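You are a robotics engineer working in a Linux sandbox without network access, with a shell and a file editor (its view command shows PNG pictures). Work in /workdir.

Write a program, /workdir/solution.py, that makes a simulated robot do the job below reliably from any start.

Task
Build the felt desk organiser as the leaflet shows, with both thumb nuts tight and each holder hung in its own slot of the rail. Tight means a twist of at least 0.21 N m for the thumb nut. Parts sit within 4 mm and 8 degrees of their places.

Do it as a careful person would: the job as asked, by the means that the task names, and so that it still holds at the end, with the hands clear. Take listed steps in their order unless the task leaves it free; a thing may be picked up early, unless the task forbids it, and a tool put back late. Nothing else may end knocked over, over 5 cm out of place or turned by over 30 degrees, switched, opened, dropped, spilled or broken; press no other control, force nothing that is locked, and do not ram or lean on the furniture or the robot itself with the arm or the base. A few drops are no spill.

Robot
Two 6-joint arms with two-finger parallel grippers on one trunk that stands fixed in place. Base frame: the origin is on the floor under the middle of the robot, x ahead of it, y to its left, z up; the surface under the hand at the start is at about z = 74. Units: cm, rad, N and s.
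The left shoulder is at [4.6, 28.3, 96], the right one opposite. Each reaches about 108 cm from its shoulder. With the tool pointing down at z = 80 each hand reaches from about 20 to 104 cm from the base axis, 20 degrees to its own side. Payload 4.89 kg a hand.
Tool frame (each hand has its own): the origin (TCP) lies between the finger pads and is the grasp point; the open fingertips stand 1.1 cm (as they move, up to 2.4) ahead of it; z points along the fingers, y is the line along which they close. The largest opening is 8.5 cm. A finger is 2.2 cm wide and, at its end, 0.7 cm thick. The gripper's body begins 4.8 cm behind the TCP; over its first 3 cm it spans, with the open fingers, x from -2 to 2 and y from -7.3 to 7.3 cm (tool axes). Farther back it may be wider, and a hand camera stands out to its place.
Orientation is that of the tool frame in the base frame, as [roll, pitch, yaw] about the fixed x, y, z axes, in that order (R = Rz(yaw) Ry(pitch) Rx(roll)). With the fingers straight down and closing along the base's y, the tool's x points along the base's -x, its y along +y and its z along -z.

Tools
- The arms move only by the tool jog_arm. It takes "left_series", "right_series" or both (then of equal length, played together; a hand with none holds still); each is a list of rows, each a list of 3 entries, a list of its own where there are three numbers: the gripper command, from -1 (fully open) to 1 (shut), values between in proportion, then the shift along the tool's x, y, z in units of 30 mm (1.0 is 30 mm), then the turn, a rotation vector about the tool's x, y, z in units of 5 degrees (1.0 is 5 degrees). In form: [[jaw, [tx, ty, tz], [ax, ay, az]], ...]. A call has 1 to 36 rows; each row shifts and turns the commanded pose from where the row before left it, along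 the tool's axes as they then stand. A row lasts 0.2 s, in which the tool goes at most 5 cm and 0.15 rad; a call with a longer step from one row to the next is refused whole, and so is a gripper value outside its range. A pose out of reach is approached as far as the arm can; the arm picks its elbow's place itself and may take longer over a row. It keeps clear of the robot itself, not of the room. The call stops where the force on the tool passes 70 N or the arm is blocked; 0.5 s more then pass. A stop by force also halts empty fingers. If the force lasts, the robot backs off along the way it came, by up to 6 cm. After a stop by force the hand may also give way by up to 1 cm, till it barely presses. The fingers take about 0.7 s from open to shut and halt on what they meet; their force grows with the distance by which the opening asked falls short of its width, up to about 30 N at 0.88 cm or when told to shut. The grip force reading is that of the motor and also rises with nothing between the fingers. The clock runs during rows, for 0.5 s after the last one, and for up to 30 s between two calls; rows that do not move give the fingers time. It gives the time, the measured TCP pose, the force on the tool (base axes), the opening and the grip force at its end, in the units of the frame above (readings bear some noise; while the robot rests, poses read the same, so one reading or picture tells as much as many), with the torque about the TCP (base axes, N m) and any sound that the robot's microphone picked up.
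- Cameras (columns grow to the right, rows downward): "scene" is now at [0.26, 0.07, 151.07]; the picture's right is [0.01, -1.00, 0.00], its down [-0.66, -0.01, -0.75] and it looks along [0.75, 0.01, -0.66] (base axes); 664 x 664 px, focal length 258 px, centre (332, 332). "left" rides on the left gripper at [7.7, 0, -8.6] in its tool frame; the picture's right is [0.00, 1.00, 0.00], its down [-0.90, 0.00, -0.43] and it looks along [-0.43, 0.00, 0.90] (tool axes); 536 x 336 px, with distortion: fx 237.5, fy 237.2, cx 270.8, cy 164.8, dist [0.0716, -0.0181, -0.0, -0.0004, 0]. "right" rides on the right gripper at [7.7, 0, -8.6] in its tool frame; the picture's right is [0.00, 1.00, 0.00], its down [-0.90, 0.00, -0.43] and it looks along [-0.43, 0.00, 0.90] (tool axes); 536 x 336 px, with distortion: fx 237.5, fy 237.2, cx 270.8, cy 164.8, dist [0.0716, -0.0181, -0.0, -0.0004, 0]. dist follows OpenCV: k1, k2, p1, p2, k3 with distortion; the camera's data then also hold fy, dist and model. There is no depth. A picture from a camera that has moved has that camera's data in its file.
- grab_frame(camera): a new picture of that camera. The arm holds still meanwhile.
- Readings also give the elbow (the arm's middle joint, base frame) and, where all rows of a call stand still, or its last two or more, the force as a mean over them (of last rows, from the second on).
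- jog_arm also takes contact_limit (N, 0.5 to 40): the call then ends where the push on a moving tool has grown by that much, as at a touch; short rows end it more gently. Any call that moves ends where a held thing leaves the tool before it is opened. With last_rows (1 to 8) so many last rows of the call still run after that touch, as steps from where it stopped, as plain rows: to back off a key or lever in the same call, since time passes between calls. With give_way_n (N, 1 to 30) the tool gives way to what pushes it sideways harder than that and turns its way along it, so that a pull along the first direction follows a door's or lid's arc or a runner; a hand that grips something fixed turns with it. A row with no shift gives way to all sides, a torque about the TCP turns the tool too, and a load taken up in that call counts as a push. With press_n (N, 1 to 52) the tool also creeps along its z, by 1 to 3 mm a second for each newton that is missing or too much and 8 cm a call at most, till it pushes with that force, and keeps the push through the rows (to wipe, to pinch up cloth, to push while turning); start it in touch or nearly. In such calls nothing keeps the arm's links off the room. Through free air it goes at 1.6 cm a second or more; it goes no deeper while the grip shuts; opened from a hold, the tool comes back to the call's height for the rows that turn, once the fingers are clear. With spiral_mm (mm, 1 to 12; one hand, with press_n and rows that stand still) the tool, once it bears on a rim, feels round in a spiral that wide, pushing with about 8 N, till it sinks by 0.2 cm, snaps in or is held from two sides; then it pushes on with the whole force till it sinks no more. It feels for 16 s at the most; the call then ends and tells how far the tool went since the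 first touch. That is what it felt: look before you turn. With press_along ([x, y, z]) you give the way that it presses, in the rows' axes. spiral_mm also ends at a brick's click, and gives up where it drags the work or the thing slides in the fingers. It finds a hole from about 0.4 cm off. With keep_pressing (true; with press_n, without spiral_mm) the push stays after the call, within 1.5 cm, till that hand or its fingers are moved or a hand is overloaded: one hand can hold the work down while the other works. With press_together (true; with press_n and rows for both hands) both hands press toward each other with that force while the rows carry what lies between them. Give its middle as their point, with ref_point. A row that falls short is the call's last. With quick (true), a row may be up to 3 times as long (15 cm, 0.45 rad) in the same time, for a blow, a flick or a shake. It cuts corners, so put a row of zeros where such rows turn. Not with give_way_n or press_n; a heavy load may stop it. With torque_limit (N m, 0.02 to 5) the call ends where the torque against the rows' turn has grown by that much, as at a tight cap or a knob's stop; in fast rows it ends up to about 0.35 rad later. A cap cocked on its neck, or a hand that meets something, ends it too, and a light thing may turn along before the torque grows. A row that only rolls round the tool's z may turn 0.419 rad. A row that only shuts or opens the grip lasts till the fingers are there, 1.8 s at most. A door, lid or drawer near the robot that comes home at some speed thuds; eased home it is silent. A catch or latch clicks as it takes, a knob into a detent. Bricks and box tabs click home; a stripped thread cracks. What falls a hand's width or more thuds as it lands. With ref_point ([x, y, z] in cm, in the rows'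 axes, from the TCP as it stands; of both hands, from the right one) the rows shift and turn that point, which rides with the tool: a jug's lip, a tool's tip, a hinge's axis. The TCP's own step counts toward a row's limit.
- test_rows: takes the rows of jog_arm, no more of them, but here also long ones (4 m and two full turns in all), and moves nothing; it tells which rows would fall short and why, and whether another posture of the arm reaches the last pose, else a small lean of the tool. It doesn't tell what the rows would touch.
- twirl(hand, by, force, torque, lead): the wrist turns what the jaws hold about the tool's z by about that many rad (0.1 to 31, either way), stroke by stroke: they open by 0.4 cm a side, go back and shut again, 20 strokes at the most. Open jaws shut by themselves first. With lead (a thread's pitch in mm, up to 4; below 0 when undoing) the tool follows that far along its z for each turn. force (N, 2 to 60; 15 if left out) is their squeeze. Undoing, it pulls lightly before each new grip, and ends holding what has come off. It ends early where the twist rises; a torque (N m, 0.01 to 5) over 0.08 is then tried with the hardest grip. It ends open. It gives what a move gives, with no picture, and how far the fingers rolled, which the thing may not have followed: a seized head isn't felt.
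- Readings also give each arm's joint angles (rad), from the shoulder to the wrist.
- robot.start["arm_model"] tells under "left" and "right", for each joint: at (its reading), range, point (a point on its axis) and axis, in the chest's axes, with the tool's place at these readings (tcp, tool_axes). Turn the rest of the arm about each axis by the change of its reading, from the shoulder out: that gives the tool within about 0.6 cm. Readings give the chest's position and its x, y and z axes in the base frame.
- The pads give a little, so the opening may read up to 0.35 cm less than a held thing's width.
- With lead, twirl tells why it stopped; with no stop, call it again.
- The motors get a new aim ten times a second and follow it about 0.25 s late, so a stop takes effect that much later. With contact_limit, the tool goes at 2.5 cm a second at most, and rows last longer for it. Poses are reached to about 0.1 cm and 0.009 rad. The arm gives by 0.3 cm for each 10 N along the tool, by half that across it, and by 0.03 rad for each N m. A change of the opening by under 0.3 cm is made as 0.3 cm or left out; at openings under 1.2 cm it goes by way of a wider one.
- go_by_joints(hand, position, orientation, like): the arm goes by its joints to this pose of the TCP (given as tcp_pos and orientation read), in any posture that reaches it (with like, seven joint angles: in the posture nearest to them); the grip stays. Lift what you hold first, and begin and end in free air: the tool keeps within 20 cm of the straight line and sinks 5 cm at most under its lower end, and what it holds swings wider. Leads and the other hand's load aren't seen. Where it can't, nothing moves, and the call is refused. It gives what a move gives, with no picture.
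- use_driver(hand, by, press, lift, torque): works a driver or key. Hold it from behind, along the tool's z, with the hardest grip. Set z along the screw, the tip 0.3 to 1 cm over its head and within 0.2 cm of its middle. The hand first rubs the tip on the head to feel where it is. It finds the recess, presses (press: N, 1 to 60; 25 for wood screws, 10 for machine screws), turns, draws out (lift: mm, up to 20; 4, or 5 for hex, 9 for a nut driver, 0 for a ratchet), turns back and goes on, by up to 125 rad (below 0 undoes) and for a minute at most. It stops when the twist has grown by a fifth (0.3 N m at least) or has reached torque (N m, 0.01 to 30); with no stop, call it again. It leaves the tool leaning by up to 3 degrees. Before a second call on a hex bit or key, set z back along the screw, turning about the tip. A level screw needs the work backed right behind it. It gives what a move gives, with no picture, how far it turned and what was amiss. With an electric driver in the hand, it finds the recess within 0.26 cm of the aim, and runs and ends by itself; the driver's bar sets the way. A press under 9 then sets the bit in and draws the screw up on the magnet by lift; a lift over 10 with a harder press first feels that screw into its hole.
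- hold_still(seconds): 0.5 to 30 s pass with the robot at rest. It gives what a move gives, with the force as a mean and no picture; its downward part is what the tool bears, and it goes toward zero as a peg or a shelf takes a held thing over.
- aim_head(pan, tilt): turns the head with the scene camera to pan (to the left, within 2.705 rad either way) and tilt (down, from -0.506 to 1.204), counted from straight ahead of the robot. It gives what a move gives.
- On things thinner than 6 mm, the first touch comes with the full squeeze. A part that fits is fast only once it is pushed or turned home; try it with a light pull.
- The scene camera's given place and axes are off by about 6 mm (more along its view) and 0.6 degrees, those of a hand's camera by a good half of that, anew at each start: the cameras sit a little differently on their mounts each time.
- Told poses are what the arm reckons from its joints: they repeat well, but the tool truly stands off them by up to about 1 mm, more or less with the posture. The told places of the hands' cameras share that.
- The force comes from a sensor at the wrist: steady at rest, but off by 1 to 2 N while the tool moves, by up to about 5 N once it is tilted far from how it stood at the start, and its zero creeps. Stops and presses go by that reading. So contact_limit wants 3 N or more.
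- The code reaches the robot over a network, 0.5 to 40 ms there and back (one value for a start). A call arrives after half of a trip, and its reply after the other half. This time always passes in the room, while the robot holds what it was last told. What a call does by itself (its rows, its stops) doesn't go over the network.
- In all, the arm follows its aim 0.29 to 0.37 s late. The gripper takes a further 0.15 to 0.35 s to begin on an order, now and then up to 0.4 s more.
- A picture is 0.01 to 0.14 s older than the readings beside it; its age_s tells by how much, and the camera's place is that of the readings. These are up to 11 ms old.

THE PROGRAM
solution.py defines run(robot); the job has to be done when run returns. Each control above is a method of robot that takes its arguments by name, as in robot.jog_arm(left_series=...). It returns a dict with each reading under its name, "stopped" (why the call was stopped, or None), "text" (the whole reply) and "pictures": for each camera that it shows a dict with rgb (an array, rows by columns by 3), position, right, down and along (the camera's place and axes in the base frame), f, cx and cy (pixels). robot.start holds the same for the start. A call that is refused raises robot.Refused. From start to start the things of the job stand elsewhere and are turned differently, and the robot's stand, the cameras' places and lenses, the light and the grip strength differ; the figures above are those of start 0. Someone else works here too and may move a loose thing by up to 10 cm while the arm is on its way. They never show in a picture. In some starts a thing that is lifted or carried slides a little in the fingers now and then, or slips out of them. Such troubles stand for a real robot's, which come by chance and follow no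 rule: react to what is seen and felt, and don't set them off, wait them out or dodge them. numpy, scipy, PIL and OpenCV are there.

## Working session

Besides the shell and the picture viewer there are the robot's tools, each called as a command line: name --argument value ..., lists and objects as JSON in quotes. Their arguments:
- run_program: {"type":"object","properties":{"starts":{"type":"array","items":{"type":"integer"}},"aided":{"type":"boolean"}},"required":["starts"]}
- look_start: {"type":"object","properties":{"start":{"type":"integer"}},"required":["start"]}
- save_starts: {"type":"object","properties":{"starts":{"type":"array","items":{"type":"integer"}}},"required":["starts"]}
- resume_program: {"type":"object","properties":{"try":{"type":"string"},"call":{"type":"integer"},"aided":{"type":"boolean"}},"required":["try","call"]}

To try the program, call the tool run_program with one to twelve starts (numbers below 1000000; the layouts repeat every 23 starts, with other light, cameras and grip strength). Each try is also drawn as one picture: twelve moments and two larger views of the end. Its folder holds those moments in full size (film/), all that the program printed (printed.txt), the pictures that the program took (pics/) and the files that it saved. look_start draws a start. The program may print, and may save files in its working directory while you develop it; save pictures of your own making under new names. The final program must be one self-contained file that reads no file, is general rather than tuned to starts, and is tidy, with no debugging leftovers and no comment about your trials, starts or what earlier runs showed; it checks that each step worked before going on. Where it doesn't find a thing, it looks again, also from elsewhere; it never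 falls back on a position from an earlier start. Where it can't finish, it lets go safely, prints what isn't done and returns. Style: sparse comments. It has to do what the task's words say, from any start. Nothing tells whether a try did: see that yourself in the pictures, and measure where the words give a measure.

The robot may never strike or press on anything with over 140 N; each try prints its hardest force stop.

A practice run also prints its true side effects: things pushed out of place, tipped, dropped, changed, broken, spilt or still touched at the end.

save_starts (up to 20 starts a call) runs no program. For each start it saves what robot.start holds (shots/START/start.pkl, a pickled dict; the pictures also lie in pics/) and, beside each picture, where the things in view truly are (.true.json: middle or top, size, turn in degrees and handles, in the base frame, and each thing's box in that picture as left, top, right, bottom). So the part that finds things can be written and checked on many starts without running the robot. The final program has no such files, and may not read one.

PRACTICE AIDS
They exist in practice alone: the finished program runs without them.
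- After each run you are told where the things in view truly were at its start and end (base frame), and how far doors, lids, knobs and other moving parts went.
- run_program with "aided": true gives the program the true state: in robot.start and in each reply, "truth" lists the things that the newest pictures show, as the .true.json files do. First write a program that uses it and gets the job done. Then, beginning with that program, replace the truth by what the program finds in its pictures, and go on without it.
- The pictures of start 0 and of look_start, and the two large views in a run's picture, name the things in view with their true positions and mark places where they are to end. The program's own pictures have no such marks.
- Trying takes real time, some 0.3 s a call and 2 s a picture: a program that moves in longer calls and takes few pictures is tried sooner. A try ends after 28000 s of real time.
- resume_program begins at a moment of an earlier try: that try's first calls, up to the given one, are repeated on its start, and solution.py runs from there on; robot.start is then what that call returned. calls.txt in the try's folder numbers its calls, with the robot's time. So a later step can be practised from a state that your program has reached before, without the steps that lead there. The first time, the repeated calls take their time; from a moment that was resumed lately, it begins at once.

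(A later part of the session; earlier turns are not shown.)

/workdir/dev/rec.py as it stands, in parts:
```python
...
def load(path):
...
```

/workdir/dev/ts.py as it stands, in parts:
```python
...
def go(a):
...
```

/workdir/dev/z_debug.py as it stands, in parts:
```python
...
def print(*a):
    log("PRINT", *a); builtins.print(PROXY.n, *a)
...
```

```bash
cd /workdir; cat dev/src/g_building.py; cat dev/z_debug.py; cat dev/dbg.sh dev/build.sh
```

```text
# Building. For each part in the leaflet's order: its place on the base, and the height at which it goes in.

SEATS = {"first post": (pose((-ROD, 0, PLATE)), ROD_TOP),
         "second post": (pose((ROD, 0, PLATE), about(Z, 180)), ROD_TOP),
         "wide panel": (pose((0, 0, RIB)), POST_TOP),
         "rail": (pose((0, 0, 8.7)), POST_TOP),
         "narrow panel": (pose((0, 0, 11.1)), POST_TOP),
         "top bar": (pose((0, 0, POST_TOP)), ROD_TOP),
         "first nut": (pose((-ROD, 0, 17.2)), ROD_TOP),
         "second nut": (pose((ROD, 0, 17.2)), ROD_TOP)}
RAIL_TOP = 11.1
FEET = {name: RAIL_TOP + 0.28 - SHAPES[name].corners[:, 2].max() for name in SLOTS}
SEATS.update({name: (pose((x, -1.3, FEET[name])), FEET[name] + 1.6) for name, x in SLOTS.items()})
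FRAME = Solids.join([SHAPES["base"].solids] + [SHAPES[name].solids.at(SEATS[name][0]) for name in list(SEATS)[:6]])
GROOVED = ("wide panel", "rail", "narrow panel")
TIGHT = 0.32


def coaxial(tools):
    return tools[:, 2, 2] < -0.999


def fetching(arms, part, obstacles):
    grasps = part.shape.grasps
    return min((effort(arm, grasps, lowered(part.T), obstacles) + grasps.poor).min() for arm in arms)


class Builder(Handler):
    def __init__(self, robot):
        super().__init__(robot)
        self.site, self.tight = None, set()

    def small_parts(self):
        return [part for part in self.parts.values() if part.shape.radius < 7 and not part.lost]

    def seat(self, part):
        return self.base.T @ SEATS[part.name][0]

    def rise(self, part):
        seat, entry = SEATS[part.name]
        return entry - seat[2, 3]

    def offset(self, part, points=None):
        """How far points of the part, or else its middle, are from their seat in the base's axes; and its turn."""
        turned, seat = part.T @ part.shape.twins, self.seat(part)
        angles = apart(turned, seat)[1]
        points = part.shape.middle[None] if points is None else np.array(points, float)
        shifts = (carry(turned[angles.argmin()], points) - carry(seat, points)) @ self.base.T[:3, :3]
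        return shifts.squeeze(), angles.min()

    def is_seated(self, part):
        """A holder's weight presses the rail a little into the felt, so it may hang that much lower."""
        shift, angle = self.offset(part)
        shift[2] += np.clip(-shift[2], 0, 0.35) * (part.name in SLOTS)
        return norm(shift) < 0.38 and angle < (1.5 if part.shape.radius > 12 else 12 if part.shape is NUT else 7.5)

    def is_engaged(self, part):
        """Whether the part is already on its rod, in its grooves or in its slot."""
        if part.name in SLOTS:
            points = [(x, 0.6, RAIL_TOP - FEET[part.name]) for x in (-1, 1)]
        else:
            points = [(-14, 0, 0), (14, 0, 0)] if part.shape.radius > 12 else [(0, 0, 0), (0, 0, 2)]
        shifts, angle = self.offset(part, points)
        return (norm(shifts[:, :2], axis=1).max() < 0.5 and shifts[:, 2].min() > -1.3
                and shifts[:, 2].max() < self.rise(part) - 0.2 and (angle < 15 or part.shape is POST))

    def hover(self, part):
        """Where the part waits before it goes in, from its seat."""
        return (0, -1.3, self.rise(part) + 0.6) if part.name in SLOTS else (0, 0, self.rise(part) + 1.3)

    def plan(self, part, site=None, keep_out=None):
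        base, seat = self.base.T if site is None else site, SEATS[part.name][0]
        twins, first = part.shape.twins[::2 if part.shape is NUT else 1], self.hover(part)
        if self.is_engaged(part):
            twins, first = twins[[apart(base @ seat @ twins, part.T)[1].argmin()]], self.offset(part)[0]
        shifts = np.vstack([first, np.outer(np.linspace(first[2], 0, 2 + int(first[2] / 3)), Z)])
        ways = [base @ pose(shifts) @ seat @ twin for twin in twins]
        return Plan(self, part, ways, coaxial if part.shape is NUT else None, keep_out)

    def choose_site(self):
        """Where the base is best slid to, so that the hands reach all over it."""
        base, small = self.base, self.small_parts()
        x, y, yaw = np.mgrid[-28:5, -12:13:2, -24:25:4].reshape(3, -1)
        sites = nudged(base.T, np.c_[x, y, np.zeros((len(x), 3)), np.radians(yaw)], base.centre())
        cost = 0.1 * np.hypot(x, y) + 0.04 * abs(yaw) + 2 * (abs(x) + abs(y) + abs(yaw) > 0)
        fixed, plate = self.others(base, *small), base.shape.solids[:1]
        for t in np.linspace(0, 1, 9)[1:]:
            cost[plate.at(between(base.T, sites, t)).gap(fixed) < min(plate.at(base.T).gap(fixed) - 0.05, 1.2)] = NEVER
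        fetcher = min(self.arms, key=lambda arm: norm(arm.shoulder - self.parts["wide panel"].centre()))
        probes = [(self.arms, pose([(x, 0, 21)], DOWN), 2, 900) for x in (-ROD, ROD)]
        probes += [(self.arms, pose([(x, -3.5, 18)], about(X, 15) @ DOWN), 2, 100) for x in SLOTS.values()]
        probes += [([fetcher], pose([(-3, 0, 25), (3, 0, 25)], DOWN), 6, 25)]
        for arms, tools, weight, fine in probes:
            stretch = np.min([arm.posture(sites @ tool)[0] for arm in arms for tool in tools], 0)
            cost += weight * ramp(stretch, REACH - 4, REACH - 1) + fine * ramp(stretch, REACH - 1.2, REACH + 9)
        cost += 30 * ramp(self.room(carry(sites, base.shape.corners)).min(1), 3, 0)
        sites, cost = sites[np.argsort(cost)[:900]], np.sort(cost)[:900]
        swept = plate.at(between(base.T, sites[:, None], np.linspace(0, 1, 7)))
        cost += 6 * ramp(FRAME.at(sites).gap(fixed, 6.0), 6, 0) ** 2
        in_way = np.array([(swept.gap(p.solids()).min(1) < 1.0) & (apart(sites, base.T)[0] > 0.1) for p in small])
        cost += 3.5 * in_way.sum(0) + sum(ramp(FRAME.at(sites).gap(p.solids(), 4.0), 4, 1) * ~flags
                                          for p, flags in zip(small, in_way))
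        return sites[cost.argmin()]

    def prepare(self):
        """Clears the way for the base and slides it within reach; tells whether it is there."""
        if self.site is None:
            self.site = self.choose_site()
        base, site = self.base, self.site
        swept = base.shape.solids[:1].at(straight(base.T, site, 3)).flat()
        far = apart(base.T, site)[0] > 0.9 or apart(base.T, site)[1] > 4
        later = solids_of(self.fixtures) + FRAME.at(site)
        for part in sorted(self.small_parts(), key=lambda p: not self.holder(p)):
            if (self.holder(part) or far and part.solids().gap(swept) < 0.9
                    or fetching(self.arms, part, later) > fetching(self.arms, part, self.others(part)) + 6):
                self.advance(self.plan(part, site, swept + FRAME.at(site)))
                return False
        if far:
            self.drag(site)
        return not far

    def drag(self, site):
        """Slides the base over the table by its two rods."""
        base, holds = self.base, {}
        path = straight(base.T, site, 0.5)
        heading, pitch, roll, height = np.array(list(product(range(-60, 61, 15), (25, 35, 45, 55), (0, 180),
                                                             (6, 8, 10, 12, 14)))).T
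        R = about(Z, heading) @ about(Y, -pitch) @ DOWN @ about(Z, roll)
        for arm in self.arms:
            rod = ROD * arm.side * np.sign(base.T[1, 0]) * X
            tools = pose(place(path, rod)[:, None] + height[:, None] * Z - R[:, :, 2], R)
            ends = tools[[0, -1]] @ pose(-BACK * Z)
            checked = np.concatenate([tools[::4], tools[-1:], ends])
            gap = (arm.links(checked) + hand_solids(4.0).at(checked)).gap(self.others(base) + TOP).min(0)
            gap = np.minimum(gap, hand_solids(4.0).at(tools[0]).gap(base.solids()))
            cost = strain(arm, checked).max(0) + 0.15 * height + 4 * ramp(gap, 1.5, 0.3) + 0.01 * abs(heading)
            cost[(gap < 0.3) | (heading * arm.side > 15)] = NEVER
            if cost.min() == NEVER:
                raise NoWay("no way to take the base by its rods")
            holds[arm] = rod, height[cost.argmin()], R[cost.argmin()]

        def tool(arm, T):
            rod, height, R = holds[arm]
            return pose(place(T, rod) + height * Z - R[:, 2], R)

        for arm in self.arms:
            self.jaws(arm, 4.0)
            self.travel(arm, tool(arm, base.T) @ pose(-BACK * Z))
        self.check_base()
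        for arm in self.arms:
            if self.glide(arm, tool(arm, base.T), 0.6, contact_limit=6):
                raise Trouble("a hand met something on its way to a rod")
        for arm in self.arms:
            self.jaws(arm, 0)
        stopped = "a rod was missed"
        if all(0.3 < arm.width < 0.9 for arm in self.arms):
            path = straight(base.T, site, 0.5)
            stopped = self.jog({arm: tool(arm, path) for arm in self.arms}, contact_limit=25)
            base.move(path[sum(apart(tool(arm, path), arm.T)[0] for arm in self.arms).argmin()])
        for arm in self.arms:
            self.jaws(arm, 4.0)
            self.back_off(arm)
        self.check_base()
        if stopped:
            raise Trouble(f"sliding the base: {stopped}")

    def check_base(self):
        self.base.shots = [self.shoot(arm) for arm in self.arms]
        if not self.refit(self.base, self.base.shots, doubt=SETTLED):
            raise Lost(self.base, "is not where it was")

    def watch(self, arm, part, count, keep_out=NOTHING):
        """Shots of where the part meets the frame, by the free hand from around it and by the part's own hand."""
        observer, reach = self.other(arm), 6 if part.shape.radius > 12 else 0
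        corners = carry(part.T, part.shape.corners)
        entry = self.base.T[2, 3] + (RAIL_TOP if part.name in SLOTS else SEATS[part.name][1])
        spot = place(part.T, part.shape.middle)
        if reach:
            spot = min(carry(part.T, part.shape.middle + np.outer((-14, 14), X)), key=lambda p: norm(p - observer.shoulder))
        spot[2] = np.clip(entry, corners[:, 2].min(), corners[:, 2].max())
        edge_sets = [edges[norm(edges[:, :3] - spot, axis=1) < radius]
                     for edges, radius in ((part.edges(), 6), (self.base.edges(), 8))]
        return self.look_around(observer, edge_sets, count, (19, 26, 34), keep_out) + [self.shoot(arm)]

    def glance(self):
        return [self.shoot(arm) for arm in self.arms if not arm.is_home()]

    def lower(self, arm, goal, pace, limit):
        """Lowers the held part, yielding to chamfers that push it aside; tells whether it got there."""
        rest = arm.load
        for _ in range(5):
            height = arm.T[2, 3]
            if not self.glide(arm, goal, pace, contact_limit=limit):
                return True
            push = (self.feel(arm) - rest)[:3]
            if norm(push[:2]) < max(0.5 * push[2], 0.8) and arm.T[2, 3] > height - 0.15:
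                break
            aside = 0.07 * ramp(norm(push[:2]), 0.5, 3) * unit(push * (1, 1, 0))
            goal = pose(aside) @ goal
            self.glide(arm, pose(aside + 0.04 * Z) @ arm.T)
        return False

    def is_caught(self, arm):
        """Whether the held part withstands a light pull."""
        start = arm.T
        caught = self.glide(arm, pose(0.6 * Z) @ start, 0.12, contact_limit=4)
        self.glide(arm, start, 0.3, contact_limit=4)
        return bool(caught)

    def enter(self, arm, part, tool):
        """Gets the held part started on its rod or in its slot; into the grooves it goes one end first."""
        rise = self.rise(part)
        shifts = [pose(RNG.normal(size=3) * (0.05, 0.05, 0) * min(self.misses, 2) + (rise + 0.4) * Z)]
        if part.name in GROOVED:
            corner = np.array([14.4, 0, POST_TOP + 0.4])
            shifts[0] = nudged(shifts[0], np.array([-0.35, 0, 0, 0, 0.04, 0]), corner)
        self.settle(arm, tool(shifts[0]), 0.07, place(inv(tool(pose())) @ self.seat(part), (0, 0, 0)))
        rest = self.feel(arm)
        if part.shape is NUT:
            self.glide(arm, tool(pose(-1.3 * Z) @ shifts[0]), 0.12, contact_limit=4)
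            return self.is_caught(arm) or self.misses > 1 and self.is_engaged(part)
        if not self.lower(arm, tool(pose(-1.1 * Z) @ shifts[0]), 0.12, 3 if part.name in SLOTS else 4):
            return False
        if part.name in GROOVED:
            self.glide(arm, tool(pose((0.45, 0, -1.1)) @ shifts[0]), 0.12, contact_limit=5)
            if not self.lower(arm, tool(pose((0.1, 0, rise - 0.7))), 0.06, 5):
                return False
        return part.shape.radius < 12 or abs((self.feel(arm) - rest)[3:] @ self.base.T[:3, 1]) < 0.24

    def seat_down(self, arm, part, tool):
        """Lowers the entered part till just over its seat. The felt is soft and a push would wedge the rail."""
        x, y, z = self.offset(part)[0]
        if z > 1:
            self.lower(arm, tool(pose((0 if part.name in GROOVED else x / 2, y / 2, 0.6))), 0.5, 9)
        sink = arm.T[2, 3] - tool(pose(0.1 * Z))[2, 3]
        self.glide(arm, pose(-sink * Z) @ arm.T, 0.15, contact_limit=4 + 2 * min(self.misses, 2))

    def insert(self, arm, part, seat):
        """Brings the held part to its seat, given in the base's frame, and lets go of it once it is seen there."""
        hover, observer = pose(self.hover(part)), self.other(arm)

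        def tool(shift):
            return self.base.T @ shift @ seat @ inv(arm.hold)

        def give_up(why):
            self.misses += 1
            self.draw_out(arm, pose((tool(hover)[2, 3] - arm.T[2, 3]) * Z) @ arm.T)
            raise Trouble(f"the {part.name} {why}")

        if not self.is_engaged(part):
            if abs(self.offset(part)[0][:2]).max() > 2:
                self.lift(arm)
            for _ in range(3):
                self.travel(arm, tool(hover))
                if not self.refit(part, self.watch(arm, part, 2), True):
                    self.misses += 1
                    if self.misses % 3 == 0:
                        self.put_aside(arm)
                    raise Trouble(f"the {part.name} cannot be made out in the hand")
                if norm(carry(tool(hover) @ arm.hold - part.T, part.shape.corners), axis=1).max() < 0.8:
                    break
            if observer.solids().gap(arm.solids(straight(arm.T, tool(pose()), 3)).flat()) < 2:
                self.withdraw(observer)
            self.glide(arm, tool(hover), 0.6)
            if not self.enter(arm, part, tool):
                give_up("did not go in")
        if part.shape is NUT:
            self.tighten(arm, part)
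        else:
            self.seat_down(arm, part, tool)
        retreat = arm.solids(arm.T @ pose(-BACK * Z), False)
        seen = any(self.refit(part, self.watch(arm, part, count, retreat), True) for count in (1, 2))
        if arm.part and not (seen and self.is_engaged(part)):
            give_up("did not go down")
        if arm.part and abs(self.offset(part)[0][2] - 0.1) > 0.25:
            self.seat_down(arm, part, tool)
        self.let_go(arm)
        if not self.refit(part, self.glance(), True, np.r_[0.2, 0.2, 0.3, [0.2 / part.shape.radius] * 3]):
            raise Lost(part, "is not to be seen in its place")

    def tighten(self, arm, part):
        arm.release()
        stops = 0
        for _ in range(7):
            reply = self.read(self.robot.twirl(hand=arm.name, by=31, force=25, torque=TIGHT, lead=1.0), True)
            stops += "torque" in (reply["stopped"] or "")
            if stops > 1:
                self.tight.add(part)
                break
        arm.asked, part.T = arm.width, self.seat(part)

    def mount(self, part):
        """Does the next step for a part; tells whether it is in place."""
        if not self.holder(part) and self.is_seated(part) and (part.shape is not NUT or part in self.tight):
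            if part.name not in SLOTS:
                part.T = self.seat(part)
            self.base.mounted.append(part)
            self.misses, self.left.shunned, self.right.shunned = 0, [], []
            return True
        plan = self.plan(part)
        arm = self.advance(plan)
        if arm:
            self.insert(arm, part, inv(self.base.T) @ plan.ways[plan.step[3]][-1])
        return False

    def assign(self, first, second):
        """Gives two like parts the seats that are the easier to get them to."""
        if first.lost or second.lost:
            return
        costs = []
        for _ in range(2):
            costs.append(sum(min(self.plan(part).cost, 50) for part in (first, second)))
            first.T, second.T, first.shots, second.shots = second.T, first.T, second.shots, first.shots
        if costs[1] < costs[0]:
            first.T, second.T, first.shots, second.shots = second.T, first.T, second.shots, first.shots

    def locate(self, part, shots=()):
        """The frame, and a part that was last seen in it, are first looked for in their places."""
        if part.mounted:
            part.lost = not self.follow(part, 2 * np.diag(PUSHED), self.close_ups(part.edges(), 3, (28, 36)))
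        elif self.site is not None and part is not self.base and self.is_engaged(part):
            part.lost, part.shots = False, []
            part.lost = self.confirm(part, True) < 0.45
        else:
            part.lost = True
        if part.lost:
            super().locate(part, shots)

    def persist(self, step, *needed):
        """Repeats a step until it tells that it is done, and picks up after whatever goes wrong."""
        troubles = 0
        for _ in range(32):
            try:
                for part in self.parts.values():
                    if part.lost and part.searches < 2:
                        self.locate(part)
                if troubles > 9 or any(part.lost for part in (self.base, *needed)):
                    break
                if step():
                    return True
            except (Trouble, self.robot.Refused) as trouble:
                print(trouble)
                troubles += 1
        return False

    def let_be(self):
        """Sets down whatever is held and draws both hands back."""
        for attempt, arm in product(range(3), self.arms):
            with suppress(Trouble, self.robot.Refused):
                if arm.part and self.is_engaged(arm.part):
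                    self.let_go(arm)
                elif arm.part and attempt < 2:
                    self.put_aside(arm)
                elif arm.part:
                    self.glide(arm, pose((TABLE - 0.5 - arm.part.lowest()) * Z) @ arm.T, 0.5, contact_limit=4)
                    self.let_go(arm)
                self.withdraw(arm)

    def build(self):
        """Does the leaflet's steps in their order, as far as they can be done."""
        self.survey()
        if not self.base.mounted:
            self.persist(self.prepare, self.parts["wide panel"])
        for name in SEATS:
            part = self.parts[name]
            if part in self.base.mounted:
                continue
            if name.startswith("first"):
                self.assign(part, self.parts[name.replace("first", "second")])
            if not self.persist(partial(self.mount, part), part):
                if name not in SLOTS and part.shape is not NUT:
                    return
                self.let_be()


def run(robot):
    builder = Builder(robot)
    try:
        builder.build()
    except (Trouble, robot.Refused) as trouble:
        print(trouble)
    builder.let_be()
    missing = [name for name in SEATS if builder.parts[name] not in builder.base.mounted]
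    print("Not done: " + ", ".join(missing) if missing else "The organiser is built.")


# ---- development only ----
import re, pickle, traceback, time, builtins
RESUME = None
LIMIT = 1500
LOG = open("log.txt", "w") if __name__ != "sol" else None
TN={'organiser base':('base',(0,-1.85,9.05)),'wide felt panel':('wide panel',(0,0,3.6)),'narrow felt panel':('narrow panel',(0,0,2.5)),'slotted rail':('rail',(0,-.38,1.2)),'top bar':('top bar',(0,0,.5)),
 'pen cup':('pen cup',(0,-1.7,3.75)),'clip dish':('clip dish',(0,-1.6,1.6)),'marker pocket':('marker pocket',(0,-1.02,2.75)),'cable hook':('cable hook',(0,-1.3,2.5)),'grooved post':('post',(.4,0,7.65)),'thumb nut':('nut',(0,0,.8))}
def r_(v, n=2): return np.round(np.asarray(v, float), n).tolist()
class Proxy:
    def __init__(s, robot): s.r, s.n, s.start, s.Refused, s.truth, s.clock = robot, 0, robot.start, robot.Refused, None, 0
    def __getattr__(s, name):
        def call(**k):
            if s.n > LIMIT: raise RuntimeError("call limit")
            o = getattr(s.r, name)(**k)
            if name == "test_rows":
                s.n += 1
                if "fall short" in o["text"]: LOG.write(f"  {s.n} TEST " + re.sub(r"(\d+, )+", "..", o["text"])[:200] + "\n")
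                return o
            s.text = o["text"]; s.n += 1; s.clock = o.get("clock", s.clock)
            if name == "grab_frame": s.truth = o.get("truth"); return o
            who = [f.name for f in traceback.extract_stack()[:-1] if f.name not in ("jog", "call", "persist", "build", "run", "w", "advance", "mount", "<module>", "glide", "_run_code")][-2:]
            hs = [h for h in ("left", "right") if h + "_series" in k or k.get("hand") == h or name == "hold_still" and o[h + "_opening"] < 8]
            LOG.write(f"  {s.n} t{s.clock:.0f} {'/'.join(who)} " + " ".join(f"{h[0]} p{r_(o[h+'_tcp_pos'])} F{r_(o[h+'_ft_force'],1)} M{r_(o[h+'_moment'])} w{o[h+'_opening']}" for h in hs)
                      + (f" STOP {o['stopped']}" if o["stopped"] else "") + (f" HEARD {o['heard']}" if o.get("heard") else "") + "\n"); LOG.flush()
            if name == "twirl": LOG.write("TWIRL " + " | ".join(l for l in o["text"].split("\n") if not l.startswith(("left_", "right_", "chest", "head"))) + "\n")
            return o
        return call
def log(*a):
    LOG.write(f"# {PROXY.n} " + " ".join(map(str, a)) + "\n"); LOG.flush()
def print(*a):
    log("PRINT", *a); builtins.print(PROXY.n, *a)
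def vs_truth(part):
    out = ""
    key = part.name.split()[-1] if part.shape in (POST, NUT) else part.name
    c = [(t, place(part.T, TN[t["name"]][1]) - t["centre"]) for t in PROXY.truth or [] if TN.get(t["name"], [0])[0] == key]
    if c:
        t, e = min(c, key=lambda x: norm(x[1]))
        out = f" err{r_(e)} yaw{np.degrees(np.arctan2(part.T[1,0],part.T[0,0])):.1f}/{t['yaw']} tilt{np.degrees(np.arccos(min(1,part.T[2,2]))):.1f}/{t['tilt']}"
    return out
def overlay(shots, things, others, centre, name, size):
    ims = []
    for shot in shots[-6:]:
        half = int(np.clip(size * 237 / norm(shot.eye - centre), 40, 170)); sc = 200 / half
        o = shot.project(np.array([centre], float))[0][0].round() - half
        im = cv2.warpAffine((255 * (shot.image / 255) ** .7).astype("uint8"), np.array([[sc, 0, -o[0] * sc], [0, sc, -o[1] * sc]], float), (400, 400), flags=cv2.INTER_CUBIC)
        for t in things:
            for f in sightings(t, [shot], others + solids_of([x for x in things if x is not t]), 1.5):
                for q, off, g in zip((f.uv - o) * sc, f.offset, f.strength):
                    cv2.circle(im, (int(q[0] * 16), int(q[1] * 16)), 16, (0, 255, 0) if g > 6 and abs(off) < .8 else (255, 0, 255), -1, cv2.LINE_AA, 4)
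        ims.append(im[::-1, ::-1] if shot.R[2, 1] > 0 else im)
    if ims: cv2.imwrite(f"ov_{PROXY.n:04d}_{name.replace(' ', '_')}.jpg", np.hstack(ims)[:, :, ::-1])
def state(s):
    return dict(n=PROXY.n, parts={n: (p.T, p.lost) for n, p in s.parts.items()}, mounted=[p.name for p in s.base.mounted], table=s.table, bare=None if s.bare is None else s.bare.astype("f2"), site=s.site, tight=[p.name for p in s.tight],
                fixtures=[(t.name, t.T, [tuple(np.c_[t.shape.corners.min(0), t.shape.corners.max(0)].ravel())]) for t in s.fixtures],
                arms=[(a.camera.error, a.camera.wood, a.asked, a.part and a.part.name, a.hold, a.span, a.T, a.width) for a in s.arms])
def record(s, kind, part, shots, **more):
    for h in shots:
        if not hasattr(h, "png"): h.png = cv2.imencode(".png", h.image.astype("uint8"))[1]
    pickle.dump(dict(state(s), part=part.name, truth=PROXY.truth, shots=[(h.told, h.png, h.focal, h.centre, h.lens, h.camera is s.right.camera, h.wood, h.arms.T, h.arms.size) for h in shots], **more), open(f"{kind}_{PROXY.n:04d}.pkl", "wb"))
SEEN, _track = [], track
def track(*a):
    r = _track(*a); SEEN.append(r[0]); return r
class Debug(Builder):
    def is_caught(s, arm):
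        r = super().is_caught(arm); log("caught", r, r_(s.offset(arm.part)[0])); return r
    def refit(s, part, shots, with_base=False, doubt=None):
        T0, B0 = part.T, s.base.T
        record(s, "refit", part, shots, with_base=with_base, doubt=doubt)
        SEEN.clear()
        v = super().refit(part, shots, with_base, doubt)
        extra = f" base moved {r_(s.base.T[:3,3]-B0[:3,3])} {apart(B0,s.base.T)[1]:.2f}deg{vs_truth(s.base)} off {r_(s.offset(part)[0])} {s.offset(part)[1]:.1f}" if with_base else ""
        log(f"refit {part.name} n{len(shots)} seen {r_(SEEN)} moved {r_(part.centre()-place(T0,part.shape.middle))} {apart(T0,part.T)[1]:.1f}deg{vs_truth(part)}{extra}")
        overlay(shots, [part] + [s.base] * with_base, s.others(part, *[s.base] * with_base), part.centre(), part.name, part.shape.radius + 3)
        return v
    def jog(s, paths, **k):
        r = super().jog(paths, **k)
        if r == "it fell short":
            for a, p in paths.items(): log("SHORT", a.name, r_(p[-1][:3, 3]), r_(a.T[:3, 3]), r_(a.posture(p[-1])[:2]), "")
        return r
    def confirm(s, part, leaning=False):
        T0 = part.T
        ok = super().confirm(part, leaning)
        record(s, "confirm", part, part.shots[:8], leaning=leaning, T0=T0)
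        log(f"confirm {part.name} {ok:.2f} leaning {leaning} at {r_(part.centre(),1)} merit {merit(part, part.shots[:2], s.others(part)):.2f}{vs_truth(part)}")
        overlay(part.shots[:2], [part], s.others(part), part.centre(), "c_" + part.name, part.shape.radius + 3)
        return ok
    def advance(s, plan):
        if plan.step:
            arm, g, act, _ = plan.step; T = plan.part.T @ plan.grasps.T[g]
            log(f"plan {plan.part.name} {arm.name} {act} cost {plan.cost:.1f} tool z{r_(T[:3,2])} x{r_(T[:3,0])} at {r_(plan.grasps.T[g][:3,3],1)}")
        return super().advance(plan)
    def survey(s):
        if RESUME:
            st = pickle.load(open(RESUME, "rb")); PROXY.n = 0
            for n, (T, lost) in st["parts"].items(): s.parts[n].T, s.parts[n].lost = T, lost
            s.base.mounted = [s.parts[n] for n in st["mounted"]]; s.tight = {s.parts[n] for n in st.get("tight", ["first nut", "second nut"])}
            s.fixtures = [Thing(n, {"leaflet": LEAFLET, "peg holder": PEG_HOLDER, "slotted holder": SLOTTED_HOLDER}.get(n) or fixture_shape(b), T) for n, T, b in st["fixtures"]]
            s.table, s.bare, s.site = st["table"], st["bare"], st["site"]
            for a, (e, w, asked, part, hold, span, *_) in zip(s.arms, st["arms"]):
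                a.camera.error, a.camera.wood, a.asked, a.part, a.hold, a.span = e, w, asked, s.parts.get(part), hold, span
            return
        super().survey()
        log("survey", [(t.name, r_(t.centre(), 0)) for t in s.fixtures], [r_(a.camera.error, 3) for a in s.arms])
        for p in s.parts.values(): log(f"  {p.name} {r_(p.centre(),1)} merit {merit(p, p.shots, s.others(p)):.2f}{vs_truth(p)}")
    def persist(s, step, *needed):
        def w():
            pickle.dump(state(s), open(f"st_{PROXY.n:04d}.pkl", "wb"))
            return step()
        return super().persist(w, *needed)
_Builder, _run = Builder, run
def run(robot):
    global PROXY, Builder
    PROXY, Builder = Proxy(robot), Debug
    t0, c0 = time.time(), time.process_time()
    try: _run(PROXY)
    except Exception: log(traceback.format_exc()); builtins.print(traceback.format_exc()[-900:])
    builtins.print(f"calls {PROXY.n} clock {PROXY.clock:.0f} wall {time.time()-t0:.0f} cpu {time.process_time()-c0:.0f} MB {__import__('resource').getrusage(0).ru_maxrss//1024}")
#!/bin/sh
# dbg.sh [state.pkl] : development build into solution.py
sh /workdir/dev/build.sh; cat /workdir/dev/sol.py /workdir/dev/z_debug.py > /workdir/solution.py
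[ -n "$1" ] && sed -i "s|^RESUME = None|RESUME = '/workdir/runs/$1'|" /workdir/solution.py
python -m py_compile /workdir/solution.py
#!/bin/sh
cat /workdir/dev/src/[a-y]_*.py > /workdir/dev/sol.py
```

```bash
cd /workdir/dev; export OMP_NUM_THREADS=1 OPENBLAS_NUM_THREADS=1; cat ts.py; cat fake.py; cat fall.sh; cat rec.py; cat reg.py; ls ../runs | tail -30; cat ../tools/lg.sh
```

```text
# ts.py RUN[:npics] ... : the real survey on recorded overview pictures
from data import *
import re
from tsurvey import err
class Off(Builder):
    def __init__(s,d,n):
        s.left,s.right=s.arms=Arm('left'),Arm('right'); s.parts={k:Thing(k,v) for k,v in SHAPES.items()}; s.base=s.parts['base']; s.fixtures=[]; s.misses=0; s.rec=[]; s.asked=[]
        for name,p in pics(d)[:n]:
            u,_,vt=np.linalg.svd(np.array([p[k] for k in('right','down','along')]).T); T=pose(p['position'],u@vt)@inv(CAMERA)
            a=getattr(s,name); o=s.other(a); o.T=o.home
            s.rec.append(Shot(p,a.camera,hand_solids(8.5)[:-1].at(T)+o.solids()))
    def overview(s): return s.rec
    def confirm(s,part,leaning=False): s.asked.append(part.name); return 1.0
    def locate(s,part,shots=()): s.asked.append('LOST '+part.name)
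def go(a):
    d,_,n=a.partition(':'); k=int(re.search(r'start(\d+)',d)[1]); t0=time.time()
    b=Off('/workdir/runs/'+d,int(n or 12)); b.survey(); tr=truth(k); out=''
    for th in b.parts.values():
        if th.lost: continue
        e=err(th.name,th.T,tr); m=merit(th,th.shots,b.others(th))
        bad=e[0]>.3 or e[1]>(9 if th.shape is NUT else 3)
        if bad or m<SURE: out+=f'{th.name} {m:.2f}'+(f' !!!{e[2].round(2)},{e[1]:.0f}' if bad else "")+'; '
    print(a,[f.name[:4] for f in b.fixtures],[x.camera.error[:3].round(2).tolist() for x in b.arms],round(time.time()-t0),'s',out,[x for x in b.asked if 'LOST' in x],flush=True)
    return b
if __name__=='__main__':
    for a in sys.argv[1:]: go(a)
"""kinematic fake robot; vision replaced by truth"""
from data import *
import sol, traceback
class Refused(Exception): pass
class Fake:
    Refused=Refused
    def __init__(s,k):
        s.start=pickle.load(open(f'/workdir/shots/{k%23}/start.pkl','rb')); s.o=dict(s.start,stopped=None); s.calls=0; s.t=0; s.pics=0; s.b=None; s.worst=9
        s.T={n:pose(s.o[n+'_tcp_pos'],Rotation.from_euler('xyz',s.o[n+'_orientation']).as_matrix()) for n in('left','right')}
    def jog_arm(s,left_series=None,right_series=None,**k):
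        s.calls+=1
        for n,rows in(('left',left_series),('right',right_series)):
            if not rows: continue
            assert len(rows)<=36
            arm=getattr(s.b,n); path=[]
            for j,t,a in rows:
                assert -1<=j<=1 and norm(t)*3<=5.0 and norm(a)*np.radians(5)<=.15,(j,t,a)
                s.T[n]=s.T[n]@pose(np.array(t)*3,rot(np.radians(a)*5)); path.append(s.T[n])
            st,ro,ok=arm.posture(np.array(path))
            if st.max()>81.3 or abs(ro).max()>3.04: print('   !!unreachable',n,st.max().round(1),abs(ro).max().round(2),[f.name for f in traceback.extract_stack()[-6:-2]])
            w=(1-j)*4.25
            s.o[n+'_opening']=w if w>=s.o[n+'_opening'] and not arm.part else max(w,s.stop(arm,w))
            s.o[n+'_tcp_pos']=s.T[n][:3,3]; s.o[n+'_orientation']=Rotation.from_matrix(s.T[n][:3,:3]).as_euler('xyz')
        s.t+=.2*len(left_series or right_series)+.5
        s.o['stopped']=None; return dict(s.o)
    def stop(s,arm,w):
        if arm.part: return arm.span
        f=[f.name for f in traceback.extract_stack()]
        return (.56 if w==0 and 'drag' in f else s.b.want if 'take' in f and w<s.b.want else 0)
    def twirl(s,hand,**k): s.o[hand+'_opening']=3.6; return dict(s.o,text='',stopped='torque')
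    def test_rows(s,**k): return {'text':'every row is in reach'}
    def hold_still(s,**k): s.t+=1; return dict(s.o)
class FB(Builder):
    def __init__(s,r,k):
        r.b=s; s.k=k; super().__init__(r); s.steps=[]
    def shoot(s,arm): s.robot.pics+=1; return None
    def refit(s,part,shots,wb=False,doubt=None):
        if wb and doubt is not None: part.T=s.seat(part)
        return True
    def watch(s,arm,part,n,*a):
        r=super().watch(arm,part,n,*a)
        if len(r)<=n: s.steps.append(f'VIEWS{len(r)-1}/{n}')
        return r
    def inspect(s,*a): s.robot.pics+=1
    def take(s,arm,part,grasp,width): s.want=width; return super().take(arm,part,grasp,width)
    def set_down(s,arm,T):
        part=arm.part; super().set_down(arm,T)
    def verify(s,part): part.T=s.seat(part); s.robot.pics+=2
    def advance(s,plan):
        if plan.step: 
            arm,g,act,wh=plan.step; T=(plan.part.T@plan.grasps.T[g])
            s.steps.append(f'{plan.part.name.split()[-1]}:{arm.name[0]}{"" if act=="mount" else act.split()[0].upper()}{plan.cost:.1f}')
        return super().advance(plan)
    def drag(s,site):
        s.steps.append(f'DRAG{s.base.T[:2,3].round().tolist()}->{site[:2,3].round().tolist()},{apart(site,s.base.T)[1]:.0f}'); super().drag(site)
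    def survey(s):
        s.fixtures=[Thing('unseen',UNSEEN,pose())]
        n=len(s.overview()); 
        if n<12: print('  only',n,'views')
        tr=truth(s.k)
        if s.k==3: tr['rail']=nudged(tr['rail'],np.array([0,0,.5,0,.035,0]),tr['rail'][:3,3])
        for n,p in s.parts.items(): p.T=tr[n]; p.lost=False
        s.fixtures=[Thing('leaflet',LEAFLET,pose((max(107,s.base.T[0,3]+9),s.base.T[1,3],74),about(Z,-90)@about(X,-27)))]
        s.table=np.zeros(CELLS[:2],np.uint8); x0=min(p.centre()[0] for p in s.parts.values())-4
        s.table[int((x0-54)*2):,:int((s.parts['wide panel'].centre()[1]+8+72)*2)]=1
        class Sp:
            seen=np.full(CELLS,5)
            def ground(q,c): return np.ones(CELLS[:2])
        s.note_fixtures(Sp())
if __name__=='__main__':
  for k in map(int,sys.argv[1:]):
    t0=time.time(); r=Fake(k); b=FB(r,k)
    sol.print=lambda *a:(print('  ',*a) if 'in place' not in str(a[0]) and a[0]!='' else None)
    try: b.build(); ok="ok" if len(b.base.mounted)==12 else "FAIL"
    except Trouble as e: ok='FAIL '+str(e)
    print(k,ok,' '.join(b.steps),f'| calls {r.calls} t {r.t:.0f} pics {r.pics} cpu {time.time()-t0:.0f}',flush=True)
cd /workdir/dev; export OMP_NUM_THREADS=1 OPENBLAS_NUM_THREADS=1
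(timeout 560 python fake.py 0 1 2 3 4 5 6 7 8 9 10 11 > f1.txt 2>&1 &  timeout 560 python fake.py 12 13 14 15 16 17 18 19 20 21 22 > f2.txt 2>&1; wait); cat f1.txt f2.txt | uniq | sed 's/panel/pan/g; s/pocket/poc/g; s/\.0//g; s/, /,/g; s/|.*//' | cut -c1-330
from data import *
import sol
START=pickle.load(open('/workdir/shots/0/start.pkl','rb'))
def load(path):
    st=pickle.load(open(path if path[0]=='/' else '/workdir/runs/'+path,'rb'))
    class R: start=START
    s=Builder(R)
    for n,(T,lost) in st['parts'].items(): s.parts[n].T,s.parts[n].lost=T,lost
    s.base.mounted=[s.parts[n] for n in st['mounted']]
    s.fixtures=[Thing(n,{"leaflet":LEAFLET,"peg holder":PEG_HOLDER,"slotted holder":SLOTTED_HOLDER}.get(n) or fixture_shape(b),T) for n,T,b in st['fixtures']]
    s.table,s.bare,s.site=st['table'],st['bare'],st['site']
    for a,(e,w,asked,part,hold,span,T,width,*_) in zip(s.arms,st['arms']):
        a.camera.error,a.camera.wood,a.asked,a.part,a.hold,a.span,a.T,a.aim,a.width=e,w,asked,s.parts.get(part),hold,span,T,T,width
    for a in s.arms:
        if a.part: a.grip(a.part,inv(a.hold),a.span)
    shots=[]
    for told,png,focal,centre,lens,right,wood,aT,aS in st.get('shots',[]):
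        pic=dict(right=told[:3,0],down=told[:3,1],along=told[:3,2],position=told[:3,3],rgb=cv2.imdecode(png,1),f=focal[0],fy=focal[1],cx=centre[0],cy=centre[1],dist=lens)
        h=Shot(pic,s.arms[right].camera,Solids(aT,aS)); h.wood=wood; shots.append(h)
    return s,s.parts.get(st.get('part')),shots,st
def true_of(part,truth):
    key=part.name.split()[-1] if part.shape in(POST,NUT) else part.name
    c=[(t,place(part.T,TN[t['name']][1])-t['centre']) for t in truth or [] if TN.get(t['name'],[0])[0]==key]
    return min(c,key=lambda x:norm(x[1])) if c else (None,np.full(3,np.nan))
def zoom(shot,things,others,centre,size,px=500,dots=True):
    half=float(np.clip(size*237/norm(shot.eye-centre),15,200)); sc=px/2/half
    o=shot.project(np.array([centre],float))[0][0].round()-half
    im=cv2.warpAffine((255*(shot.image/255)**.7).astype('uint8'),np.array([[sc,0,-o[0]*sc],[0,sc,-o[1]*sc]],float),(px,px),flags=cv2.INTER_CUBIC)
    for t in things if dots else []:
        for f in sightings(t,[shot],others+solids_of([x for x in things if x is not t]),1.5):
            for q,off,g in zip((f.uv-o)*sc,f.offset,f.strength):
                cv2.circle(im,(int(q[0]*16),int(q[1]*16)),20,(0,255,0) if g>6 and abs(off)<.8 else (255,0,255),-1,cv2.LINE_AA,4)
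    return im[::-1,::-1] if shot.R[2,1]>0 else im
def show(ims,cols): grid(ims,cols,'/workdir/view/a.png')
def ortho(h,T,o,u,v,ru,rv,sc=45,gamma=.8):
    a,b=np.meshgrid(ru[0]+np.arange(int((ru[1]-ru[0])*sc))/sc,rv[1]-np.arange(int((rv[1]-rv[0])*sc))/sc)
    P=carry(T,(np.array(o)+a[...,None]*u+b[...,None]*v).reshape(-1,3)); uv=h.project(P)[0].reshape(a.shape+(2,))
    im=sample(h.image,uv[...,0],uv[...,1],cv2.INTER_CUBIC).clip(0,255); im=(255*(im/255)**gamma).astype('uint8').copy()
    for x in range(int(np.ceil(ru[0])),int(ru[1])+1):
        for y in range(int(np.ceil(rv[0])),int(rv[1])+1): cv2.circle(im,(int((x-ru[0])*sc),int((rv[1]-y)*sc)),1+(y==0 or x%5==0),(0,255,255),-1)
    return im
"""regression on refit records: reg.py PATTERN [v] [p]"""
from rec import *
import multiprocessing as mp
SEEN=[0]; _t=sol.track
def _tr(*a):
    r=_t(*a); SEEN[0]=r[0]; return r
sol.track=_tr
def errs(s,part,st,wb):
    t,e=true_of(part,st['truth']); b=true_of(s.base,st['truth'])[1]
    R=s.base.T[:3,:3] if wb else part.T[:3,:3]
    if t is None: return np.full(5,np.nan)
    zs=np.ptp(carry(part.T,part.shape.corners)[:,2])-np.ptp(t['foot_top_z'])
    return np.r_[(e-(b*(1,1,0) if wb else 0))@R, zs if part.shape is not NUT else 0, norm(b[:2]) if wb else 0]
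def one(f):
    sol.RNG=np.random.default_rng(1); rng=np.random.default_rng(abs(hash(f[-20:]))%1000 if 0 else int(f[-8:-4]))
    s,part,shots,st=load(f); wb=st['with_base']; arm=s.holder(part)
    e0=errs(s,part,st,wb); t0=time.process_time()
    ok=s.refit(part,shots,wb,st['doubt']); e=errs(s,part,st,wb); out=dict(f=f,name=part.name,n=len(shots),wb=wb,held=bool(arm),e0=e0,e=e,ok=ok,seen=SEEN[0],t=time.process_time()-t0,pert=[])
    if 'p' in sys.argv and wb and arm and len(shots)>1 and abs(e).max()<.3:
        T,B=part.T,s.base.T
        for kind in 'slide','turn','base':
            part.T=T; s.base.move(B); R=arm.T[:3,:3]; a=rng.uniform(0,6.28)
            for h in shots: h.shake=np.zeros(6); h.settle()
            if kind=='slide': part.T=nudged(T,np.r_[R@[.8*np.cos(a),0,.8*np.sin(a)],R[:,1]*.02],arm.T[:3,3])
            if kind=='turn': part.T=nudged(T,np.r_[0,0,0,R[:,1]*np.sign(a-3.14)*(.07 if part.shape.radius>12 else .15)],place(arm.T,1.5*Z))
            if kind=='base': s.base.move(nudged(B,np.r_[1.3*np.cos(a),1.3*np.sin(a),0,0,0,rng.normal()*.02],s.base.centre()))
            arm.hold=inv(arm.T)@part.T
            ok=s.refit(part,shots,wb,st['doubt']); out['pert'].append((kind,ok,abs(errs(s,part,st,wb)).max(),SEEN[0]))
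    return out
if __name__=='__main__':
    for a in sys.argv:
        if "=" in a: sol.P[a.split("=")[0]]=eval(a.split("=")[1])
    fs=sorted(f for p in sys.argv[1].split(',') for f in glob.glob('/workdir/runs/'+p+'.pkl'))
    with mp.Pool(2) as P: rs=P.map(one,fs,1)
    pickle.dump(rs,open('/tmp/reg.pkl','wb'))
    F=lambda v:' '.join(f'{x:5.2f}' for x in v)
    for r in rs:
        bad=[p for p in r['pert'] if p[2]>.35]
        if "q" in sys.argv: break
        if "v" in sys.argv or bad or abs(r['e']).max()>.25 or not r['ok']:
            print(r['f'][14:].replace('refit_','').replace('.pkl','').replace('_start','/'),f"{r['name'][:12]:12s} n{r['n']}{'B' if r['wb'] else ' '}{'H' if r['held'] else ' '} {r['seen']:.2f} {'  ' if r['ok'] else 'NO'} e0 {F(r['e0'])} | {F(r['e'])}",*[f'{p[0]}:{p[2]:.1f}{"" if p[1] else "no"}' for p in bad])
    for key in [(0,0),(1,1),(1,0),(0,1)]:
        E=np.array([r['e'] for r in rs if (r['wb'],r['held'])==key and r['ok']]).reshape(-1,5)
        if len(E): print('base,held',key,len(E),'rms',F(np.sqrt(np.nanmean(E.clip(-.3,.3)**2,0))),'mean',F(np.nanmean(E.clip(-.3,.3),0)),'big',(abs(E).max(1)>.3).sum())
    for kind in 'slide','turn','base':
        p=[p for r in rs for p in r['pert'] if p[0]==kind]
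        if p: print(kind,len(p),'right',sum(q[1] and q[2]<=.35 for q in p),'refused',sum(not q[1] for q in p),'wrong',sum(q[1] and q[2]>.35 for q in p))
    print('cpu',np.mean([r['t'] for r in rs]).round(2))
    if 'by' in sys.argv:
        for n in sorted({r['name'].replace('first ','').replace('second ','') for r in rs}):
            E=np.array([r['e'] for r in rs if r['wb'] and r['held'] and r['ok'] and r['name'].endswith(n)]).reshape(-1,5).clip(-.3,.3)
            if len(E): print(f'  {n:14s}',len(E),'mean',F(np.nanmean(E,0)),'sd',F(np.nanstd(E,0)))
007_start10
007_start11
007_start12
007_start17
007_start18
007_start21
007_start3
007_start5
007_start7
008_start0
009_start0
010_start0
011_start0
012_start0
013_start0
014_start0
015_start1
015_start4
015_start5
016_start0
017_start0
018_start4
019_start4
020_start0
021_start23
021_start24
021_start26
021_start28
021_start32
021_start35
#!/bin/sh
# lg.sh run from to [grep]
awk -v a=$2 -v b=$3 '{n=($1=="#")?$2:$1; if (n+0>=a && n+0<=b || $1=="TWIRL" && p) {print; p=1} else p=0}' /workdir/runs/$1/log.txt | sed 's/<module>\///; s/stopped in row/row/; s/(left hand)//; s/(right hand)//; s/: the force on the tool changed by as much as was asked.*/ limit/; s/, /,/g; s/close_ups\///' | grep -E "${4:-.}" | grep -v "look_from\|withdraw" | cut -c1-230
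```

```bash
cd /workdir/dev; export OMP_NUM_THREADS=1 OPENBLAS_NUM_THREADS=1; sh build.sh; cat data.py | head -40; ls ../runs/021_start28 | head -8; ls ../runs/021_start28/pics | head -20; (timeout 500 python - <<'E'
import sys; sys.argv=['x']
from ts import *
import resource
go('021_start28')
print(resource.getrusage(0).ru_maxrss//1024)
E
) & (timeout 500 python fake.py 0 1 7); wait
```

```text
import json,glob,sys,os,pickle,time
sys.path.insert(0,'/workdir/dev')
from dv import load
import sol
from sol import *
TN={'organiser base':('base',(0,-1.85,9.05)),'wide felt panel':('wide panel',(0,0,3.6)),'narrow felt panel':('narrow panel',(0,0,2.5)),'slotted rail':('rail',(0,-.38,1.2)),'top bar':('top bar',(0,0,.5)),
 'pen cup':('pen cup',(0,-1.7,3.75)),'clip dish':('clip dish',(0,-1.6,1.6)),'marker pocket':('marker pocket',(0,-1.02,2.75)),'cable hook':('cable hook',(0,-1.3,2.5)),'grooved post':('post',(.4,0,7.65)),'thumb nut':('nut',(0,0,.8)),
 'peg holder':('peg holder',(0,0,2.05)),'slotted holder':('slotted holder',(0,0,1.1))}
def truth_things(things):
    out={}
    for t in things:
        if t['name'] not in TN: continue
        n,c=TN[t['name']]
        if n in('post','nut'): n=('second ' if 'first '+n in out else 'first ')+n
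        R=about(Z,t['yaw']+(90 if n=='slotted holder' else 0)); T=pose(np.array(t['centre'])-R@c,R); T[2,3]=t['foot_top_z'][0]; out[n]=T
    return out
def truth(k):
    out={}
    for cam in('scene','left','right'):
        for n,T in truth_things(json.load(open(f'/workdir/shots/{k%23}/pics/000_{cam}.true.json'))['things']).items(): out.setdefault(n,T)
    return out
def pics(d,skip0=True):
    return [(f[:-4].split('_')[-1],load(f)) for f in sorted(glob.glob(d+'/pics/*.png')) if 'scene' not in f and not(skip0 and '/000_' in f)]
def grid(ims,cols,out):
    ims=list(ims)
    while len(ims)%cols: ims.append(ims[0]*0)
    cv2.imwrite(out,np.vstack([np.hstack(ims[i:i+cols]) for i in range(0,len(ims),cols)])[:,:,::-1])
calls.txt
confirm_0299.pkl
film
film.png
log.txt
ov_0044_clip_dish.jpg
ov_0047_clip_dish.jpg
ov_0052_clip_dish.jpg
000_left.json
000_left.png
000_right.json
000_right.png
000_scene.json
000_scene.png
005_left.json
005_left.png
009_left.json
009_left.png
012_left.json
012_left.png
016_left.json
016_left.png
019_left.json
019_left.png
023_left.json
023_left.png
029_right.json
029_right.png
   the first nut did not go in
   the first nut did not go in
   the second nut did not go in
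   the second nut did not go in
0 ok nut:lSET6.4 DRAG[90.0, -4.0]->[80.0, -1.0],4 post:r2.8 post:r2.4 panel:l1.0 rail:l1.5 panel:l0.7 bar:l1.9 nut:l1.9 nut:l0.7 nut:l0.7 nut:r1.9 nut:r0.7 nut:r0.7 hook:l2.1 pocket:l1.4 dish:l2.4 cup:r2.3 | calls 299 t 789 pics 139 cpu 24
021_start28 ['leaf', 'peg ', 'slot', 'stra'] [[0.15, -0.43, -0.12], [-0.01, 0.26, -0.55]] 51 s  []
1213
   the first nut did not go in
   the first nut did not go in
   the second nut did not go in
   the second nut did not go in
1 ok dish:rSET5.6 pocket:rSET6.0 hook:lSET8.7 DRAG[90.0, -6.0]->[72.0, -6.0],16 post:r1.5 post:r1.7 panel:l0.4 rail:l1.3 panel:l0.5 bar:l1.3 nut:r1.9 nut:r0.7 nut:r0.7 nut:rSET6.9 nut:r2.1 nut:r0.9 nut:r0.9 hook:l2.3 pocket:r1.4 dish:r2.0 cup:r2.3 | calls 343 t 879 pics 148 cpu 30
   the first nut did not go in
   the first nut did not go in
   the second nut did not go in
   the second nut did not go in
   no way to handle the cable hook
   no way to handle the cable hook
   no way to handle the cable hook
   no way to handle the cable hook
   no way to handle the cable hook
   no way to handle the cable hook
   no way to handle the cable hook
   no way to handle the cable hook
   no way to handle the cable hook
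   no way to handle the cable hook
7 FAIL pocket:lSET5.2 DRAG[91.0, -1.0]->[78.0, -3.0],4 post:r1.7 post:r1.5 panel:l0.4 rail:l1.3 panel:l0.5 bar:l1.9 nut:l1.9 nut:l0.7 nut:l0.7 nut:r1.9 nut:r0.7 nut:r0.7 hook:linf hook:linf hook:linf hook:linf hook:linf hook:linf hook:linf hook:linf hook:linf hook:linf pocket:l0.9 dish:l2.3 cup:r2.3 | calls 288 t 747 pics 130 cpu 19
```

```bash
cd /workdir/dev; export OMP_NUM_THREADS=1 OPENBLAS_NUM_THREADS=1; timeout 500 python - <<'E'
import sys; sys.argv=['x']
import resource,tracemalloc
R=lambda:resource.getrusage(0).ru_maxrss//1024
print('start',R())
from ts import *
import ts,data
print('import',R())
def pics(d,skip0=True):
    return [(f[:-4].split('_')[-1],load(f)) for f in sorted(glob.glob(d+'/pics/*.png'))[:18] if 'scene' not in f and not(skip0 and '/000_' in f)]
ts.pics=pics
def wrap(cls,name):
    f=getattr(cls,name)
    def g(*a,**k):
        r0=R(); r=f(*a,**k)
        if R()>r0+10: print(name,r0,'->',R(),flush=True)
        return r
    setattr(cls,name,g)
for n in ('__init__','project','table_top','leaflets','agreement','propose'): wrap(Space,n)
wrap(sol,'adjust'); wrap(sol,'polish'); wrap(Shot,'__init__'); wrap(Solids,'contain'); wrap(Solids,'gap'); wrap(Solids,'hide')
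go('021_start28')
print(R())
E
tail -2 ../runs/021_start28/printed.txt
```

```text
start 12
import 92
hide 201 -> 219
project 153 -> 233
__init__ 125 -> 241
contain 264 -> 279
agreement 251 -> 279
propose 251 -> 333
contain 380 -> 555
agreement 380 -> 555
propose 380 -> 555
contain 555 -> 1131
agreement 555 -> 1131
propose 555 -> 1131
contain 1131 -> 1153
agreement 1131 -> 1153
propose 1131 -> 1153
contain 1153 -> 1213
agreement 1153 -> 1213
propose 1153 -> 1213
021_start28 ['leaf', 'peg ', 'slot', 'stra'] [[0.15, -0.43, -0.12], [-0.01, 0.26, -0.55]] 50 s  []
1213
768 The organiser is built.
calls 768 clock 1541 wall 2315 cpu 105
```

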